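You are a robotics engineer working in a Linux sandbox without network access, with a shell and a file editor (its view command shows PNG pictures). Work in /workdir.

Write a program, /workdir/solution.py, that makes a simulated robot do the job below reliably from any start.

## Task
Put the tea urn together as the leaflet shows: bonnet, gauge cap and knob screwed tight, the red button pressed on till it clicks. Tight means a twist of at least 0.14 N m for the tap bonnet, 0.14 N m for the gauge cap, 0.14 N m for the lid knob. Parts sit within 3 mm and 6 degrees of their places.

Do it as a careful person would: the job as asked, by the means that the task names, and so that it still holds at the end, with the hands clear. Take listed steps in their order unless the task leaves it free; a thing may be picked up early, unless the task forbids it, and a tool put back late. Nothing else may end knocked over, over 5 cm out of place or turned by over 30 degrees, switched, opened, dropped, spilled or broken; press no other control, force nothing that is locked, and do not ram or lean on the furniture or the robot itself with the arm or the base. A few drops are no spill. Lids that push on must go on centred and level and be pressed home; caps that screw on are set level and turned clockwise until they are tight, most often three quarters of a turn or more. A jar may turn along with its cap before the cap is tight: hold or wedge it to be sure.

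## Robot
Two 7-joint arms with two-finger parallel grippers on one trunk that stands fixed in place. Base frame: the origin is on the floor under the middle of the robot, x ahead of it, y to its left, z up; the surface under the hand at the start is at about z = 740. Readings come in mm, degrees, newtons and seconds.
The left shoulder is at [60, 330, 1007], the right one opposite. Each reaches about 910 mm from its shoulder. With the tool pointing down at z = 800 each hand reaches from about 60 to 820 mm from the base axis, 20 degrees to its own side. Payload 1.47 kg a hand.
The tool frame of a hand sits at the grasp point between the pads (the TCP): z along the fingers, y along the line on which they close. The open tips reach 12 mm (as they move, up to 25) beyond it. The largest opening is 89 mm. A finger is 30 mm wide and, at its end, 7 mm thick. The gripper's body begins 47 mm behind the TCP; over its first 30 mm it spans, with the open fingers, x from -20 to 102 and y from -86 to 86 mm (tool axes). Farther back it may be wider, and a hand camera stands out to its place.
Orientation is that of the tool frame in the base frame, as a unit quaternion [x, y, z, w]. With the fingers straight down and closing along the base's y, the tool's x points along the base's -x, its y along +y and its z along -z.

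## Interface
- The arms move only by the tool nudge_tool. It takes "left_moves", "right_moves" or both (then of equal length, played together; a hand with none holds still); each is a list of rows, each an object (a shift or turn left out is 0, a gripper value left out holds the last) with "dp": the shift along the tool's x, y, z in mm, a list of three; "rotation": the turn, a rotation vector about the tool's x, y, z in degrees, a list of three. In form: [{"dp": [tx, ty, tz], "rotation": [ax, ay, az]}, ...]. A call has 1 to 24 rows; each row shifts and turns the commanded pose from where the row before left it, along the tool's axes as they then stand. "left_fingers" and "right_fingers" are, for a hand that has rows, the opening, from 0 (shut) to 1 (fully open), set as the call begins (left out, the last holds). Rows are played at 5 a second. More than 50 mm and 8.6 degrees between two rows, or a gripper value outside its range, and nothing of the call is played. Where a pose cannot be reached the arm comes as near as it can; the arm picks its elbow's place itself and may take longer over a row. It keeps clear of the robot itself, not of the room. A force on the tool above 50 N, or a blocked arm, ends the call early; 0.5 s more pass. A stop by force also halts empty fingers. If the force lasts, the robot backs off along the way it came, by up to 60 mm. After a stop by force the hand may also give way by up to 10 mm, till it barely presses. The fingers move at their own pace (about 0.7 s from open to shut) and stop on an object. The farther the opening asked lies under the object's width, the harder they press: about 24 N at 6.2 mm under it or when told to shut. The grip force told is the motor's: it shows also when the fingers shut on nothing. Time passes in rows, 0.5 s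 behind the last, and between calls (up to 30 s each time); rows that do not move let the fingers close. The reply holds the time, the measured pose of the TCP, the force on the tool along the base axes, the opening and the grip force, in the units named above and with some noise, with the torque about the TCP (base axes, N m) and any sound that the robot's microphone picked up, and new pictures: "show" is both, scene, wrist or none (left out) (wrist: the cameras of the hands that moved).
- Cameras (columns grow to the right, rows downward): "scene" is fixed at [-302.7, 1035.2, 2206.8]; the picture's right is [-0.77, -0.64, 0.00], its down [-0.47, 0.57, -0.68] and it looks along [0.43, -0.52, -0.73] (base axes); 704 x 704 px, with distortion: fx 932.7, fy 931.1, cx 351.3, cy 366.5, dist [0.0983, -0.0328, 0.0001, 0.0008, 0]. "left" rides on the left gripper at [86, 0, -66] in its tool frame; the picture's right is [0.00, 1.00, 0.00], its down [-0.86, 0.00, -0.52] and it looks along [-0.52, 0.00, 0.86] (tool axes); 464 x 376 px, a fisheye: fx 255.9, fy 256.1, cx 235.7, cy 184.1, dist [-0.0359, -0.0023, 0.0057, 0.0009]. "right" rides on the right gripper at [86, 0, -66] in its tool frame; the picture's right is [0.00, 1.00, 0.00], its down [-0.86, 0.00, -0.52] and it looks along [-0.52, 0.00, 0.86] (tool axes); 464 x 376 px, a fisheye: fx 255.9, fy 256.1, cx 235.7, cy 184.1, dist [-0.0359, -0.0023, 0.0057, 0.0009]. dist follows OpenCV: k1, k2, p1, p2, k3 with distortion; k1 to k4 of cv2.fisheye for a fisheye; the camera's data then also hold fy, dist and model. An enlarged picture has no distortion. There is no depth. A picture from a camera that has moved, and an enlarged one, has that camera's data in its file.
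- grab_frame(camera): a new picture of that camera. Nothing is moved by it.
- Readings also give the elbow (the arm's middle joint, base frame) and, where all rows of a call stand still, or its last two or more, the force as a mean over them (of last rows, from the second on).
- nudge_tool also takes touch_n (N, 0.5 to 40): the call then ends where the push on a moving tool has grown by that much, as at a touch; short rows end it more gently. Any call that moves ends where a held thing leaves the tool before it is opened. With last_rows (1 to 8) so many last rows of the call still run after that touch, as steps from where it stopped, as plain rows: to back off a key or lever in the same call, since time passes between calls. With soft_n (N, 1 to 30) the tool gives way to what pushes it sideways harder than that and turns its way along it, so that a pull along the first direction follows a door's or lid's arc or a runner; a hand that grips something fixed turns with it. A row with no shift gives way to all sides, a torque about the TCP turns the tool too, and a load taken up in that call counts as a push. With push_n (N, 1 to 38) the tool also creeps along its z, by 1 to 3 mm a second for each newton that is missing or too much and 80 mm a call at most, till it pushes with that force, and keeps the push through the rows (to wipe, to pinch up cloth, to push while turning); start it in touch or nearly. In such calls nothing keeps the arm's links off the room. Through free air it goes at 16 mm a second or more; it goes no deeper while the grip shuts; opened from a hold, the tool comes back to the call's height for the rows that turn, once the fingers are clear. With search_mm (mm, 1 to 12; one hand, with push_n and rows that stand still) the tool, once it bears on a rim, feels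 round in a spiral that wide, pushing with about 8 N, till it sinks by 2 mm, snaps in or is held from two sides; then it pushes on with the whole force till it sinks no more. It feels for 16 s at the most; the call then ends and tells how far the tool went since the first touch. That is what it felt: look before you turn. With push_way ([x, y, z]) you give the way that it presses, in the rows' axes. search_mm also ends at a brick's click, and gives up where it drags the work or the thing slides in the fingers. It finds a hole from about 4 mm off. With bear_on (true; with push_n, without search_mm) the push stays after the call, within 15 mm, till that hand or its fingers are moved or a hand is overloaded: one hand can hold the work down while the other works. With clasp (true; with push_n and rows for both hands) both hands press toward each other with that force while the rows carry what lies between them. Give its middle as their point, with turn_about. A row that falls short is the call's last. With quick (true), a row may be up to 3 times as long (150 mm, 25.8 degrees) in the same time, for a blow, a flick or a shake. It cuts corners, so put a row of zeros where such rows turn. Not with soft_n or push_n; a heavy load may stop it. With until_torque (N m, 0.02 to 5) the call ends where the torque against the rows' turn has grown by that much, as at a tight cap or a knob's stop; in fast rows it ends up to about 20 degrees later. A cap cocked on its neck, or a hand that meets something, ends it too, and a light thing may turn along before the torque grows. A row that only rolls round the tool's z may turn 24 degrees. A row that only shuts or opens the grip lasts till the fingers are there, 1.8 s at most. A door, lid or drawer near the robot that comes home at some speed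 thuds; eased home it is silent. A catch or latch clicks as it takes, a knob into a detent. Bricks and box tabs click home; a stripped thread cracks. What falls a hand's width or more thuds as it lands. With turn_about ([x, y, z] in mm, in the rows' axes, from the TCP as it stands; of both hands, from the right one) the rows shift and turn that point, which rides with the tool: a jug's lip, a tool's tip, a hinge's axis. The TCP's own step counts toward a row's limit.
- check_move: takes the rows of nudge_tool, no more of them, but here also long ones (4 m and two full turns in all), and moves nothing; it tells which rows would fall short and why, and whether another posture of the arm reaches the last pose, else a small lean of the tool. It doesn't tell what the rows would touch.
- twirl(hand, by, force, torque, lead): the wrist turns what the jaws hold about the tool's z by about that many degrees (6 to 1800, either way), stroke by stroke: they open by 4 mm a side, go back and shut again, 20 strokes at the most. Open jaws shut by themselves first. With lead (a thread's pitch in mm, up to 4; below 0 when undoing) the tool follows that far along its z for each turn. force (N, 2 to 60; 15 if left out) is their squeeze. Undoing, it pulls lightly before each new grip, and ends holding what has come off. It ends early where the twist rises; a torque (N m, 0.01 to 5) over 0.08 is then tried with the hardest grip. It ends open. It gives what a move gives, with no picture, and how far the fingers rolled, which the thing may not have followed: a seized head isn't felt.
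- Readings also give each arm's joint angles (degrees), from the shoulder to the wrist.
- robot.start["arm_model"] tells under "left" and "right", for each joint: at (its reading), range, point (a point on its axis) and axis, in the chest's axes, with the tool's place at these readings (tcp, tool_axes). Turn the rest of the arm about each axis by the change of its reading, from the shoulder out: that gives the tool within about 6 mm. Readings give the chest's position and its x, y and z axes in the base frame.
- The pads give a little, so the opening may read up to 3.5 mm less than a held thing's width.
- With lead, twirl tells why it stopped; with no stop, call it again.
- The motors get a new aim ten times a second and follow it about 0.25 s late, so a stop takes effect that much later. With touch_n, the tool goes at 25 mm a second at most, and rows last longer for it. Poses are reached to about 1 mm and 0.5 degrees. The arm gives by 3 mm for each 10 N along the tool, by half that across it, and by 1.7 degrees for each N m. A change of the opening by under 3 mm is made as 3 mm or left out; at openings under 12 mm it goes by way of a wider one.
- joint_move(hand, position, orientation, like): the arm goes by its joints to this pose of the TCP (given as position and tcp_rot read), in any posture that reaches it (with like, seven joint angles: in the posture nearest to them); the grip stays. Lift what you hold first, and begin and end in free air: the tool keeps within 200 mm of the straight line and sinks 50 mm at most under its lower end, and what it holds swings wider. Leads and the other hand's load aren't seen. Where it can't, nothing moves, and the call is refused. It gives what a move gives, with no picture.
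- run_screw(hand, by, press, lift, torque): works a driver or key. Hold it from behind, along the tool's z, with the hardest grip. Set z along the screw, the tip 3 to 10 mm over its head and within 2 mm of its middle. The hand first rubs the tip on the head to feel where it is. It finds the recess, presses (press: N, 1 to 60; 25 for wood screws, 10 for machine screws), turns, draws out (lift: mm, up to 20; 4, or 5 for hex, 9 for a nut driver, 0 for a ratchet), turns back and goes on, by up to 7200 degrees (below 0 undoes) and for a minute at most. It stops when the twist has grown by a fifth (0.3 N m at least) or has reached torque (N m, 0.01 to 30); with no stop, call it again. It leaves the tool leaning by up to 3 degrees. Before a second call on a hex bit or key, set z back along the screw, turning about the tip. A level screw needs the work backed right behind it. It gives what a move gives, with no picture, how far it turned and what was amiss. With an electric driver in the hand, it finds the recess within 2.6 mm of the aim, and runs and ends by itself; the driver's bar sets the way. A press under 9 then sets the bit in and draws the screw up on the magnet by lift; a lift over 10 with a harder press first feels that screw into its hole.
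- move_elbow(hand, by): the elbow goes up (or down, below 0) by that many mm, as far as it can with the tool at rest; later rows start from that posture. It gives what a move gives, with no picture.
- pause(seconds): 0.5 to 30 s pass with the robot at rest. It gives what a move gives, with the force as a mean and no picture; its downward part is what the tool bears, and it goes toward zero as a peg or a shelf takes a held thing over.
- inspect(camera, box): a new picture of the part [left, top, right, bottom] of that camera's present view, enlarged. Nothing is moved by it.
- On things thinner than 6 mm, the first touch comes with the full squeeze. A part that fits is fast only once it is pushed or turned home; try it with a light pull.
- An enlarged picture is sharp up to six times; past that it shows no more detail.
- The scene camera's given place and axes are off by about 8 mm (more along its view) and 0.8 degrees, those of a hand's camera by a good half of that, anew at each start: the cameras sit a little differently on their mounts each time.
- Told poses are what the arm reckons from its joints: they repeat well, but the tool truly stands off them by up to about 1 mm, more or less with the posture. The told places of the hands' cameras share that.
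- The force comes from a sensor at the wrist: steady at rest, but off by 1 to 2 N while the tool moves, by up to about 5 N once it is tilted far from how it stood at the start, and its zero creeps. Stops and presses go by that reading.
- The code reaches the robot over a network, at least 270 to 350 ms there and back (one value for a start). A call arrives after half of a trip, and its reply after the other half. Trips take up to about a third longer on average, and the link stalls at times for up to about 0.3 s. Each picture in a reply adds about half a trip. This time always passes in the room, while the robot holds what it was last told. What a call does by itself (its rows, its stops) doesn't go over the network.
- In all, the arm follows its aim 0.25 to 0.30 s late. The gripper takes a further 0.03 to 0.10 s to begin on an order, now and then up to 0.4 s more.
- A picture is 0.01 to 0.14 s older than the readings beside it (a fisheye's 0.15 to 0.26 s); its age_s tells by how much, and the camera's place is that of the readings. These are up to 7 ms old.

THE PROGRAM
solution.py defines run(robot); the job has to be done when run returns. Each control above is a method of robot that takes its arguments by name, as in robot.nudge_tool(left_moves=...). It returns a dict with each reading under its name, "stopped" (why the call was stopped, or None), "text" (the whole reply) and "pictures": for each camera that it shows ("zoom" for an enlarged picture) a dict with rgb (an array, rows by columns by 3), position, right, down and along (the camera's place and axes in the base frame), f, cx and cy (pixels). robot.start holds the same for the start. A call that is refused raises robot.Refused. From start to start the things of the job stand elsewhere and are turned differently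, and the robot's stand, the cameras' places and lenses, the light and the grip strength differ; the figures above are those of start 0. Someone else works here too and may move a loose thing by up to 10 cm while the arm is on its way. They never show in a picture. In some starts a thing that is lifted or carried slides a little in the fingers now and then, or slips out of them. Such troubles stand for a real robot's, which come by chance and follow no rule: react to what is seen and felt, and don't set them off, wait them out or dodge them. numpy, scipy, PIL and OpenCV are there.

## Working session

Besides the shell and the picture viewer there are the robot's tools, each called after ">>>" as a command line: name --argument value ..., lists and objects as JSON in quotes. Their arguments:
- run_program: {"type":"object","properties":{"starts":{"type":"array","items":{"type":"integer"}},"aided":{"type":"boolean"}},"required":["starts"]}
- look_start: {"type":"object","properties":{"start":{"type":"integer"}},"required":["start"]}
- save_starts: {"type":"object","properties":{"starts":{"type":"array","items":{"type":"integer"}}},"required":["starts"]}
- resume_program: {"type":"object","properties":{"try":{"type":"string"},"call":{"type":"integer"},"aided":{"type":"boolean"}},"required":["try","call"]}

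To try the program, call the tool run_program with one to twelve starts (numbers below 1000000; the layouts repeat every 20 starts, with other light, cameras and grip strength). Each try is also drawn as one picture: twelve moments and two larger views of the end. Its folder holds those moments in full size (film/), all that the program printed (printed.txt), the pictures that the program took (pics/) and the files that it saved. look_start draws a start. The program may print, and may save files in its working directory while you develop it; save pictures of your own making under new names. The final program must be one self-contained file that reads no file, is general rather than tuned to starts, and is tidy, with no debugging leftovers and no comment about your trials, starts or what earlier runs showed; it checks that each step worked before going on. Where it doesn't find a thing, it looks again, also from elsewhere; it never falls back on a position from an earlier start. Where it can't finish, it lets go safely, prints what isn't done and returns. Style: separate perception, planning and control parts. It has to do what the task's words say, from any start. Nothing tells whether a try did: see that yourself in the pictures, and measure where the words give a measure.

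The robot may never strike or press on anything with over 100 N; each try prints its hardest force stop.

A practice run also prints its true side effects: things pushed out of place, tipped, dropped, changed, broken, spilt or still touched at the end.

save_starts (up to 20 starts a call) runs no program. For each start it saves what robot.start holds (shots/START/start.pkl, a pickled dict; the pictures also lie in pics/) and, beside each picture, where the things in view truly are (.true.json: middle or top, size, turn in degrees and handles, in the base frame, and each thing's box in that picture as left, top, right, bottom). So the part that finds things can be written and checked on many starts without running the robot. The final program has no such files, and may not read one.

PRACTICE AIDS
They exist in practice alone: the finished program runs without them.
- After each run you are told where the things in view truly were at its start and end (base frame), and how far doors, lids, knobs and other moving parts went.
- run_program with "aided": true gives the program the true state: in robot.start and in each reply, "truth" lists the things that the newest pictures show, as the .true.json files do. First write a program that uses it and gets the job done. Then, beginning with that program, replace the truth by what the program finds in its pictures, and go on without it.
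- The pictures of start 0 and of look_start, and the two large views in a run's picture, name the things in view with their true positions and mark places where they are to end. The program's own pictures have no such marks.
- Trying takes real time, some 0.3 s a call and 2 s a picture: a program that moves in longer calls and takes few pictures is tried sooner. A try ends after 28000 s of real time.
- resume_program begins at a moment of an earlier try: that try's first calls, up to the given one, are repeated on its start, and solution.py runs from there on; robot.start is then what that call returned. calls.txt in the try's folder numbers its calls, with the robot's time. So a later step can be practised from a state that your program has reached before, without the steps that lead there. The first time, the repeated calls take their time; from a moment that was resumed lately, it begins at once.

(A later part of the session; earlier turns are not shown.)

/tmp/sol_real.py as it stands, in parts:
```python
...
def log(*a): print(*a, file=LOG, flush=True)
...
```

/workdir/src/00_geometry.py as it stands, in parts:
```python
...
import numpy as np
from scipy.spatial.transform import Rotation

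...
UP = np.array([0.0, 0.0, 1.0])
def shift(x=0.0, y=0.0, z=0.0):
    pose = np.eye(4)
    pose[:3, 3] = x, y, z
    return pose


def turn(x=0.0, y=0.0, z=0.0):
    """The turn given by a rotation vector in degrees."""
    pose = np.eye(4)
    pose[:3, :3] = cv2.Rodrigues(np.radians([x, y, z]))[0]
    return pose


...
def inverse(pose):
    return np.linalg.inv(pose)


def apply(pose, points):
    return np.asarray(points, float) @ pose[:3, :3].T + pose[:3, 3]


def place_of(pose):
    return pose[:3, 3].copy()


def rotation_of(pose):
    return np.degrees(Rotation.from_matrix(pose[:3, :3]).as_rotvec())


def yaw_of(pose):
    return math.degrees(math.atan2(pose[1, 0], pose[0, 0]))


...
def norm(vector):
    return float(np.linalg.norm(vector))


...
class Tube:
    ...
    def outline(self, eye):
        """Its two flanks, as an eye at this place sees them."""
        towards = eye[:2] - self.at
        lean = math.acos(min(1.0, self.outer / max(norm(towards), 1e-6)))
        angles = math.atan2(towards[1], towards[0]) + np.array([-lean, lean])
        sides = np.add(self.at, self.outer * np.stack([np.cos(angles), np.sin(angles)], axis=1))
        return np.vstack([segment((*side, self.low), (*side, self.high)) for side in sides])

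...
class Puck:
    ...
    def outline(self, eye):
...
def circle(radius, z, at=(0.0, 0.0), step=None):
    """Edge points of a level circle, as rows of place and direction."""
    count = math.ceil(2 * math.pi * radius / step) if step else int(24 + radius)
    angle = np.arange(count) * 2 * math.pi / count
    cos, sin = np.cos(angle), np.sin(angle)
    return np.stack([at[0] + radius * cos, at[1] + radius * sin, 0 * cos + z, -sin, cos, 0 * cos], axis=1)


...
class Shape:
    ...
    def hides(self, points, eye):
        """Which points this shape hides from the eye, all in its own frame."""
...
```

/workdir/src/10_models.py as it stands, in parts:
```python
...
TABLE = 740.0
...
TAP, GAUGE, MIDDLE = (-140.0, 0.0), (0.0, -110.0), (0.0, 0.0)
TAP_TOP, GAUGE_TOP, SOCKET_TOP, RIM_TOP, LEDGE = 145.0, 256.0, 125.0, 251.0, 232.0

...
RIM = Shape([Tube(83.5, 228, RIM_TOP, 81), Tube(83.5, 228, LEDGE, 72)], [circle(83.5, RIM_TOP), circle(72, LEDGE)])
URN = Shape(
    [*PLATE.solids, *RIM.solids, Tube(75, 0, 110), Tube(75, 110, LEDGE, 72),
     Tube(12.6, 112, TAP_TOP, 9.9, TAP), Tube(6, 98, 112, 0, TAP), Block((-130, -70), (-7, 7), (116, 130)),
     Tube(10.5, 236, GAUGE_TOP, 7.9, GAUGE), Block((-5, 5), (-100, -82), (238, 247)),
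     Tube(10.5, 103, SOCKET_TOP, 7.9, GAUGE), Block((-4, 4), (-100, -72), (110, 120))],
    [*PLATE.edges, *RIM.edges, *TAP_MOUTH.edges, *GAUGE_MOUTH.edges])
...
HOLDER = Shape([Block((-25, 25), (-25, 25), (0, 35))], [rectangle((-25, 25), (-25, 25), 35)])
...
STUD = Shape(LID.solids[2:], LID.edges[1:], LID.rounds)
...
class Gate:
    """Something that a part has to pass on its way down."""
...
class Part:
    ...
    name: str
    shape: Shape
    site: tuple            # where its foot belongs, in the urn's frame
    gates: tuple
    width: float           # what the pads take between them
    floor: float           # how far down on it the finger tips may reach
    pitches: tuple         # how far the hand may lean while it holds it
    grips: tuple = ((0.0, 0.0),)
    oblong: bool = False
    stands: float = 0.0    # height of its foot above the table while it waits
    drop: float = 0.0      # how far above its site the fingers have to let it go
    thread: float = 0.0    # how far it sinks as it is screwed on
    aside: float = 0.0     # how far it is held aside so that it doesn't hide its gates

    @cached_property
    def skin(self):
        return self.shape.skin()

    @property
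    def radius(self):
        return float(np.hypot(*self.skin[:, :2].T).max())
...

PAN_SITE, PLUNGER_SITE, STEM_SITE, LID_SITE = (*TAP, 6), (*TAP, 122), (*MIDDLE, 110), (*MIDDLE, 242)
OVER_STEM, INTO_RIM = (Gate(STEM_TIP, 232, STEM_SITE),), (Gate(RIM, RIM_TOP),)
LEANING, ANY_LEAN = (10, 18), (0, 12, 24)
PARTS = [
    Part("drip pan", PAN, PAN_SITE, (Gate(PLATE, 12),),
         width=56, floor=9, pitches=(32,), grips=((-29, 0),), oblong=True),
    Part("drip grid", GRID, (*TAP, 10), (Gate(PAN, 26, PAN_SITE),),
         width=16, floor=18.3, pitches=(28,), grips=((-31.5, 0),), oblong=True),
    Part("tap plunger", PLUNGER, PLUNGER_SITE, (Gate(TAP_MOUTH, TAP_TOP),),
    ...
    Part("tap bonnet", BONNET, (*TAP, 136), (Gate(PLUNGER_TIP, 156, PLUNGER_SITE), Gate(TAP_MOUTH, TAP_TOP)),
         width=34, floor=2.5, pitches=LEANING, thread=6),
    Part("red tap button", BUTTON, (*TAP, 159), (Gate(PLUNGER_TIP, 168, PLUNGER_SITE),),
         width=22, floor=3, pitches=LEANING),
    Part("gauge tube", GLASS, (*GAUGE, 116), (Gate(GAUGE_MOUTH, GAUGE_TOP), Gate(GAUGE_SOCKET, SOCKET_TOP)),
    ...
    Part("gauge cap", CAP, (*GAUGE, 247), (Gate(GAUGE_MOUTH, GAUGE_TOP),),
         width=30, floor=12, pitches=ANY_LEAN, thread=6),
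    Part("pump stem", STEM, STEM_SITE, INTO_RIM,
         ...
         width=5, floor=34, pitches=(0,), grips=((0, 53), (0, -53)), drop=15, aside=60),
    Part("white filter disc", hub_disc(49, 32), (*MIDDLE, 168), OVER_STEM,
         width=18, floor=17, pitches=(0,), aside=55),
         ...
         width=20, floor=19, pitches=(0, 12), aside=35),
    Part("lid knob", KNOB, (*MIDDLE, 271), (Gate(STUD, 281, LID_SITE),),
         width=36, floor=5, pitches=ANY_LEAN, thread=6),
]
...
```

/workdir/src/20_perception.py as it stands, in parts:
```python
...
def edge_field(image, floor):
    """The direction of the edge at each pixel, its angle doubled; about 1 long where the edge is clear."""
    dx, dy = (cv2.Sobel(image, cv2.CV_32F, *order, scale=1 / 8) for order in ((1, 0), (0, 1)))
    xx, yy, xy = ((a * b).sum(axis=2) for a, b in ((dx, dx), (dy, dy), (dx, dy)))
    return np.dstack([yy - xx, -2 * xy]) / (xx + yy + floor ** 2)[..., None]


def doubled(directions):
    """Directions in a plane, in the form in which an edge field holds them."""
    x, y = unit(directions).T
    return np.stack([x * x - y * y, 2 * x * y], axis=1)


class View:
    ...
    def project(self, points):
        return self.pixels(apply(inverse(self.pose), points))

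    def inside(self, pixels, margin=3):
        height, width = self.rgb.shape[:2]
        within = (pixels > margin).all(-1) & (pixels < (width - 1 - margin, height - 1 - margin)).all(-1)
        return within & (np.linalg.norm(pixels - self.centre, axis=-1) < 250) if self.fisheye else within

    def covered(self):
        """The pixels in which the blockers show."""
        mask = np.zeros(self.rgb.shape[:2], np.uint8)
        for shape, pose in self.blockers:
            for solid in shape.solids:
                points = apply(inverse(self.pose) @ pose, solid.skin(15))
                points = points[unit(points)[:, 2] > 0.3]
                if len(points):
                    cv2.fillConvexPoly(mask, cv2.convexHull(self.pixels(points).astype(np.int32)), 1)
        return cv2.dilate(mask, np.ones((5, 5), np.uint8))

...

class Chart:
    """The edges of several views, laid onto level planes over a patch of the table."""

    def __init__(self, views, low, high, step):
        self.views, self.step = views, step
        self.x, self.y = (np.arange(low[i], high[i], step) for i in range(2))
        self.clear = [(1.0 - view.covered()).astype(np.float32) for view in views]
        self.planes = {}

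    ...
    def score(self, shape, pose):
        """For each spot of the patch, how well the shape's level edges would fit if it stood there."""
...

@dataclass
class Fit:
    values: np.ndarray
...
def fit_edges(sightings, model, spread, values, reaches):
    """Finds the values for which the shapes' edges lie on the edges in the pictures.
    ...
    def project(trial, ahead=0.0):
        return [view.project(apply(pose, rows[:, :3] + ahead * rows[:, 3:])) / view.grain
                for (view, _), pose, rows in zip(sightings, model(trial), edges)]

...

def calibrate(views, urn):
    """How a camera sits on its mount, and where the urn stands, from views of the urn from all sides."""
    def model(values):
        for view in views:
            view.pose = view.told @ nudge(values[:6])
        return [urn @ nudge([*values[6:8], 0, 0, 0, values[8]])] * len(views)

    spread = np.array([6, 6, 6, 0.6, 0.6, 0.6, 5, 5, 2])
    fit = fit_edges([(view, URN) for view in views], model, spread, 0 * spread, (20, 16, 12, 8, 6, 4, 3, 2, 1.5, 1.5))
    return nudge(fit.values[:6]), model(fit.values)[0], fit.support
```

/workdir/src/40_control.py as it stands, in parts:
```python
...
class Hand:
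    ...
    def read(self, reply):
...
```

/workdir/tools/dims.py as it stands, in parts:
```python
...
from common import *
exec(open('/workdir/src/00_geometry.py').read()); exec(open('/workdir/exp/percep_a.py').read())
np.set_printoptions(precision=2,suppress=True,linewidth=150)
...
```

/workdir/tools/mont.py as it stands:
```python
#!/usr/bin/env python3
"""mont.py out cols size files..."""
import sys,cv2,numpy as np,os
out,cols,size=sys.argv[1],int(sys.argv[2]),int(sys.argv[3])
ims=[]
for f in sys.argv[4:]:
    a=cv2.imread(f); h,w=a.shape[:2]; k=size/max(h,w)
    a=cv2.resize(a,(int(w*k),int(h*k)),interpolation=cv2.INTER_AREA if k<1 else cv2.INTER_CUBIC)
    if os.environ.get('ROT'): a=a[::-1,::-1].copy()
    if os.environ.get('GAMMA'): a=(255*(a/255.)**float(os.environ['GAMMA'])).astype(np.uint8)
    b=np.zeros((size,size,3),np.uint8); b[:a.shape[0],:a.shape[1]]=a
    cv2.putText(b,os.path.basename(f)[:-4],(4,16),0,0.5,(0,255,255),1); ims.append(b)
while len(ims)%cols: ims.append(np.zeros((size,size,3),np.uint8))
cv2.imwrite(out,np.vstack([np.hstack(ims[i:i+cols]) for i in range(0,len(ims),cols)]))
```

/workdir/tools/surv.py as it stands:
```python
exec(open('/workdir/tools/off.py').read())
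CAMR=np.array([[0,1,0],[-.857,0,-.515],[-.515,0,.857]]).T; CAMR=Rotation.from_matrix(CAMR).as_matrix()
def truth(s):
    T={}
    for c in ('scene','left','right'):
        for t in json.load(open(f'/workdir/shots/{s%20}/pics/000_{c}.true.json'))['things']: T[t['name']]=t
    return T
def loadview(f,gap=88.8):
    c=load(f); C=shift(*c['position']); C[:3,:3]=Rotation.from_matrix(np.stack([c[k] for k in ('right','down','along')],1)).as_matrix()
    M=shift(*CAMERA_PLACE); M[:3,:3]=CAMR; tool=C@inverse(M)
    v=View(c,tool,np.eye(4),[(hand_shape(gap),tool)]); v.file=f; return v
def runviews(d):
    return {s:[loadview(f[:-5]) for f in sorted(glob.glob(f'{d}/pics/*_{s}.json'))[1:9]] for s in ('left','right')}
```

View /workdir/view/a.png

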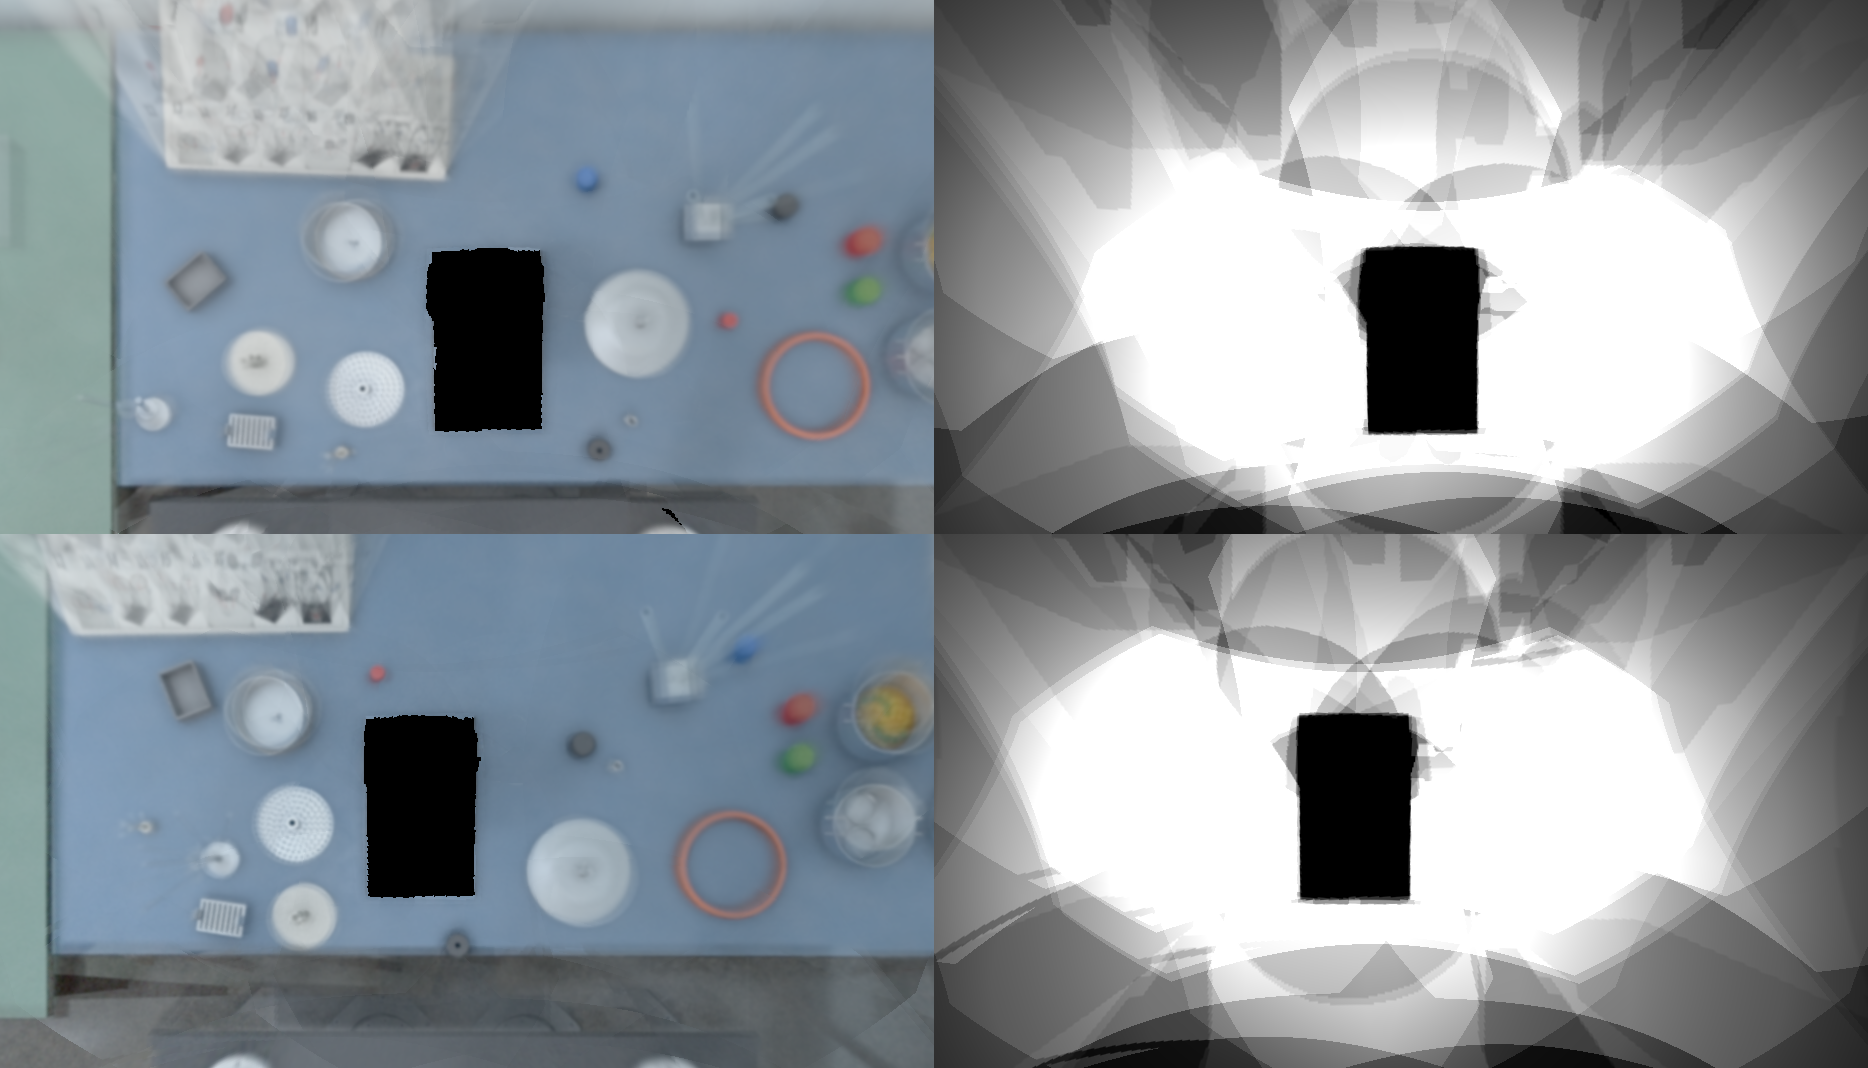

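```bash
cd /workdir; python3 - <<'E'
g=open('src/00_geometry.py').read()
g=g.replace("from scipy.spatial.transform","from scipy.optimize import linear_sum_assignment\nfrom scipy.spatial.transform")
open('src/00_geometry.py','w').write(g)
m=open('src/10_models.py').read()
m=m.replace('''    oblong: bool = False
''','''    oblong: bool = False
    colour: str = None     # for telling it from things of like shape
''')
m=m.replace("width=34, floor=2.5, pitches=LEANING, thread=6)","width=34, floor=2.5, pitches=LEANING, colour=\"black\", thread=6)")
m=m.replace("width=22, floor=3, pitches=LEANING)","width=22, floor=3, pitches=LEANING, colour=\"red\")")
m=m.replace("width=30, floor=12, pitches=ANY_LEAN, thread=6)","width=30, floor=12, pitches=ANY_LEAN, colour=\"blue\", thread=6)")
m=m.replace("width=36, floor=5, pitches=ANY_LEAN, thread=6)","width=36, floor=5, pitches=ANY_LEAN, colour=\"black\", thread=5, lead=1.25, push=14)")
m=m.replace('''    aside: float = 0.0 ''','''    lead: float = 2.0      # how far it sinks with each turn
    push: float = 4.0      # how hard it is pressed down as it is tightened
    aside: float = 0.0 ''')
m=m.replace("256.0, 125.0, 251.0, 232.0","256.0, 125.0, 251.0, 232.5").replace("(*MIDDLE, 242)","(*MIDDLE, 242.7)").replace("(*MIDDLE, 271), (Gate(STUD, 281,","(*MIDDLE, 271.5), (Gate(STUD, 281.5,").replace("(*MIDDLE, 168)","(*MIDDLE, 169)")
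open('src/10_models.py','w').write(m)

p=open('src/20_perception.py').read()
p=p.replace('''    def covered(self):
        """The pixels in which the blockers show."""
        mask = np.zeros(self.rgb.shape[:2], np.uint8)''','''    def tint(self):
        """Each pixel's brightness, redness and blueness, counted from those of the blue table."""
        red, green, blue = cv2.split(np.log(cv2.GaussianBlur(self.rgb.astype(np.float32), (0, 0), 1.0) + 4))
        tint = np.dstack([green, red - green, blue - green])
        return tint - np.median(tint[abs(blue - red - np.percentile(blue - red, 88)) < 0.08], axis=0)

    def clear(self):
        """One for the pixels in which no blocker shows, else zero."""
        mask = np.ones(self.rgb.shape[:2], np.float32)''')
p=p.replace('''.astype(np.int32)), 1)
        return cv2.dilate(mask, np.ones((5, 5), np.uint8))''','''.astype(np.int32)), 0)
        return cv2.erode(mask, np.ones((5, 5), np.uint8))''')
a=p.index('class Chart:'); b=p.index('@dataclass\nclass Fit:')
p=p[:a]+p[b:]
p=p.replace('''def calibrate(views, urn):''','''# Brightness, redness and blueness of surfaces, counted from the table's.
PALETTE = {"table": (0, 0, 0), "grey": (0.1, 0.2, -0.18), "black": (-0.6, 0.18, -0.15),
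           "red": (-0.5, 1.1, -0.2), "blue": (-0.3, -0.3, 0.3), "green": (0, 0, -0.9)}


def likeness(tint, colour):
    """How sure it is that a tint is of this colour rather than of another one."""
    odds = {name: np.exp(-np.linalg.norm((tint - values) * (0.4, 1, 1), axis=-1) / 0.05) for name, values in PALETTE.items()}
    return odds[colour] / sum(odds.values())


class Chart:
    """Several views, laid onto level planes over a patch of the table."""

    def __init__(self, views, low, high, step):
        self.views, self.step = views, step
        self.x, self.y = (np.arange(low[i], high[i], 4 * step)[:, None] + step * np.arange(4) for i in range(2))
        self.nodes = np.meshgrid(self.x.mean(axis=1), self.y.mean(axis=1))
        self.x, self.y = self.x.ravel(), self.y.ravel()
        self.clears, self.tints = [view.clear() for view in views], [view.tint() for view in views]
        self.planes = {}

    def laid(self, layers, height):
        """For each view, its layer on the plane at this height, and how well it sees each spot."""
        nodes = np.dstack([*self.nodes, np.full_like(self.nodes[0], TABLE + height)])
        for view, layer, clear in zip(self.views, layers, self.clears):
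            pixels = view.project(nodes)
            near = view.inside(pixels, 6) * np.minimum(1, 450 / np.linalg.norm(nodes - place_of(view.pose), axis=2)) ** 3
            pixels, near = (cv2.resize(coarse.astype(np.float32), None, fx=4, fy=4) for coarse in (pixels, near))
            flat, seen = (cv2.remap(image, pixels, None, cv2.INTER_LINEAR) for image in (layer, clear))
            yield flat, (seen * near)[..., None]

    def edges(self, height):
        if height not in self.planes:
            total, count = 0.0, 0.15
            for view, (flat, weight) in zip(self.views, self.laid([view.image for view in self.views], height)):
                total, count = total + weight * edge_field(flat, 4 * view.noise), count + weight
            self.planes[height] = total / count
        return self.planes[height]

    def tint(self, height):
        laid = list(self.laid(self.tints, height))
        return sum(flat * weight for flat, weight in laid) / (sum(weight for _, weight in laid) + 1e-3)

    @cached_property
    def bare(self):
        """Where at least one view shows the table itself."""
        return np.any([(np.linalg.norm(flat[..., 1:], axis=2) < 0.1) & (weight[..., 0] > 0.1)
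                       for flat, weight in self.laid(self.tints, 0)], axis=0)

    def gather(self, layer, offsets, weights):
        """For each spot, the weighted sum of the layer at these offsets from it."""
        cells = np.round(offsets[:, :2] / self.step).astype(int)
        half = abs(cells).max()
        kernel = np.zeros((2 * half + 1, 2 * half + 1), np.float32)
        np.add.at(kernel, tuple((cells + half).T[::-1]), weights)
        return cv2.filter2D(layer.astype(np.float32), -1, kernel, borderType=cv2.BORDER_CONSTANT)

    def match(self, shape, yaw=0.0):
        """For each spot, how well the shape's level edges would fit if it stood there."""
        rows = shape.outline(500 * UP)
        rows = rows[(abs(rows[:, 5]) < 0.1) & ~shape.hides(rows[:, :3], 500 * UP)]
        places, ways = apply(turn(z=yaw), rows[:, :3]), doubled(apply(turn(z=yaw), rows[:, 3:])[:, :2])
        heights = np.round(places[:, 2])
        return sum(self.gather(self.edges(height)[..., i], places[heights == height], ways[heights == height, i])
                   for height in np.unique(heights) for i in range(2)) / len(rows)

    def spot(self, row, column):
        return shift(self.x[column], self.y[row], TABLE)

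    def peaks(self, scores, count):
        """Rows and columns of the highest local peaks."""
        peaks = np.argwhere(scores >= cv2.dilate(scores, np.ones((15, 15), np.uint8)))
        return peaks[np.argsort(-scores[tuple(peaks.T)])[:count]]


def find_rim(views, low, high, step):
    """Where the urn stands, roughly, and how well its rim fits there."""
    chart = Chart(views, low, high, step)
    scores = chart.match(RIM)
    return chart.spot(*chart.peaks(scores, 1)[0]), float(scores.max())


def rate_spots(chart, part):
    """For each spot, how well the part would fit there, and at which yaw. The tube is known by its holder."""
    shape = HOLDER if part.stands else part.shape
    yaws = np.arange(0, 180 if part.oblong else 90 if part.stands else 1, 6)
    matches = np.stack([chart.match(shape, yaw) for yaw in yaws])
    around = circle(np.hypot(*shape.skin()[:, :2].T).max() + 9, 0)
    scores = matches.max(axis=0) * np.minimum(1, 0.25 + chart.gather(chart.bare, around, 1 / len(around)))
    if part.colour:
        tint = cv2.GaussianBlur(chart.tint(0.7 * part.height), (0, 0), 0.3 * part.radius / chart.step)
        scores *= 0.25 + 0.75 * likeness(tint, part.colour)
    return scores.astype(np.float32), yaws[matches.argmax(axis=0)]


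def find_parts(chart, parts):
    """Shares out the likely spots among the parts. Gives each part's pose and score."""
    ratings = [rate_spots(chart, part) for part in parts]
    spots, reach = [], int(12 / chart.step)
    for peak in itertools.chain(*zip(*(chart.peaks(scores, 3) for scores, _ in ratings))):
        if all(norm(peak - spot) > 2 * reach for spot in spots):
            spots.append(peak)

    def best_near(scores, spot):
        low = np.maximum(spot - reach, 0)
        window = scores[low[0]:spot[0] + reach + 1, low[1]:spot[1] + reach + 1]
        return tuple(low + np.unravel_index(window.argmax(), window.shape))

    merits = np.array([[scores[best_near(scores, spot)] for spot in spots] for scores, _ in ratings])
    found = {}
    for index, choice in zip(*linear_sum_assignment(-np.maximum(merits, 0.2))):
        part, (scores, yaws) = parts[index], ratings[index]
        cell = best_near(scores, spots[choice])
        found[part] = chart.spot(*cell) @ shift(z=part.stands) @ turn(z=yaws[cell]), float(scores[cell])
    return found


def calibrate(views, urn):''')
p=p.replace('''    spread = np.array([6, 6, 6, 0.6, 0.6, 0.6, 5, 5, 2])
    fit = fit_edges([(view, URN) for view in views], model, spread, 0 * spread, (20, 16, 12, 8, 6, 4, 3, 2, 1.5, 1.5))
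''','''    spread = np.array([6, 6, 6, 0.6, 0.6, 0.6, 20, 20, 2])
    model(0 * spread)
    misses = [place_of(inverse(urn) @ find_rim([view], place_of(urn) - 140, place_of(urn) + 140, 2.0)[0])[:2] for view in views]
    slopes = [np.hstack([-(inverse(urn) @ view.told)[:2, :3], np.zeros((2, 3)), np.eye(2, 3)]) for view in views]
    first = np.linalg.lstsq(np.vstack(slopes), np.concatenate(misses), rcond=0.05)[0]
    fit = fit_edges([(view, URN) for view in views], model, spread, first, (14, 12, 10, 8, 6, 4, 3, 2, 1.5, 1.5))
''')
open('src/20_perception.py','w').write(p)
E
cat > tools/ftest.py <<'E'
exec(open('/workdir/tools/surv.py').read())
for d in sys.argv[1:]:
    s=int(d.split('start')[-1]); T=truth(s); V=runviews(d); U=shift(*(np.array(T['tea urn']['centre'][:2])+[50,18]),740); line_=[]
    for side,vs in V.items():
        u0,sc=find_rim(vs[:4],(250,-350),(850,350),4)
        m,u,sup=calibrate(vs[4:],u0); print(s,side,'%.2f'%sc,place_of(m),rotation_of(m),(place_of(u)-place_of(U))[:2],'%.2f %.2f'%(yaw_of(u),sup))
        for v in vs: v.pose=v.told@m; v.blockers.append((URN,u))
    t=time.time(); C=Chart(V['left']+V['right'],(100,-760),(940,720),1.5)
    F=find_parts(C,PARTS)
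    for p,(q,sc) in F.items():
        c=np.array(T[p.name]['centre'][:2]) if p.name in T else None
        r,_=rate_spots(C,p); r=r.copy()
        for o,(qq,_) in F.items(): cv2.circle(r,(int((qq[0,3]-C.x[0])/C.step),int((qq[1,3]-C.y[0])/C.step)),12,0,-1)
        line_.append('%s %.2f/%.2f %s'%(p.name.split()[-1],sc,r.max(),'?' if c is None else '%.0f'%norm(place_of(q)[:2]-c)))
    print('   ',' | '.join(line_),'%.0fs'%(time.time()-t),flush=True)
    cv2.imwrite(f'/tmp/bare{s}.png',(C.bare.T[::-1,::-1]*255).astype(np.uint8))
E
python3 tools/ftest.py runs/008_start12 runs/008_start0; python3 tools/mont.py view/a.png 2 700 /tmp/bare12.png /tmp/bare0.png
```

```text
12 left 0.48 [ 3.   -2.83  2.95] [ 0.09  0.15 -0.  ] [ 0.12 -0.78] 0.26 0.77
12 right 0.66 [2.6  4.61 7.54] [-0.47  0.12  0.56] [-0.21  0.2 ] 0.36 0.75
    pan 0.72/0.45 4 | grid 0.49/0.31 2 | plunger 0.64/0.21 2 | spring 0.50/0.35 4 | bonnet 0.76/0.20 1 | button 0.72/0.26 1 | tube 0.80/0.38 1 | cap 0.66/0.12 2 | stem 0.66/0.24 0 | basket 0.81/0.37 1 | disc 0.68/0.25 1 | spreader 0.72/0.24 2 | ring 0.81/0.50 1 | lid 0.61/0.33 2 | knob 0.59/0.28 1 25s
0 left 0.47 [ 3.86  2.42 -6.62] [-0.73 -0.06  0.27] [ 1.79 -0.53] 0.03 0.83
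0 right 0.50 [ 2.47 -1.71 -4.16] [ 0.52 -0.5  -0.19] [ 1.38 -0.48] -0.10 0.82
    pan 0.69/0.38 4 | grid 0.51/0.32 3 | plunger 0.58/0.27 2 | spring 0.46/0.31 3 | bonnet 0.64/0.11 3 | button 0.76/0.24 2 | tube 0.77/0.36 2 | cap 0.41/0.11 2 | stem 0.67/0.22 3 | basket 0.83/0.56 3 | disc 0.79/0.25 2 | spreader 0.74/0.25 2 | ring 0.84/0.48 2 | lid 0.62/0.32 2 | knob 0.67/0.19 4 22s
```

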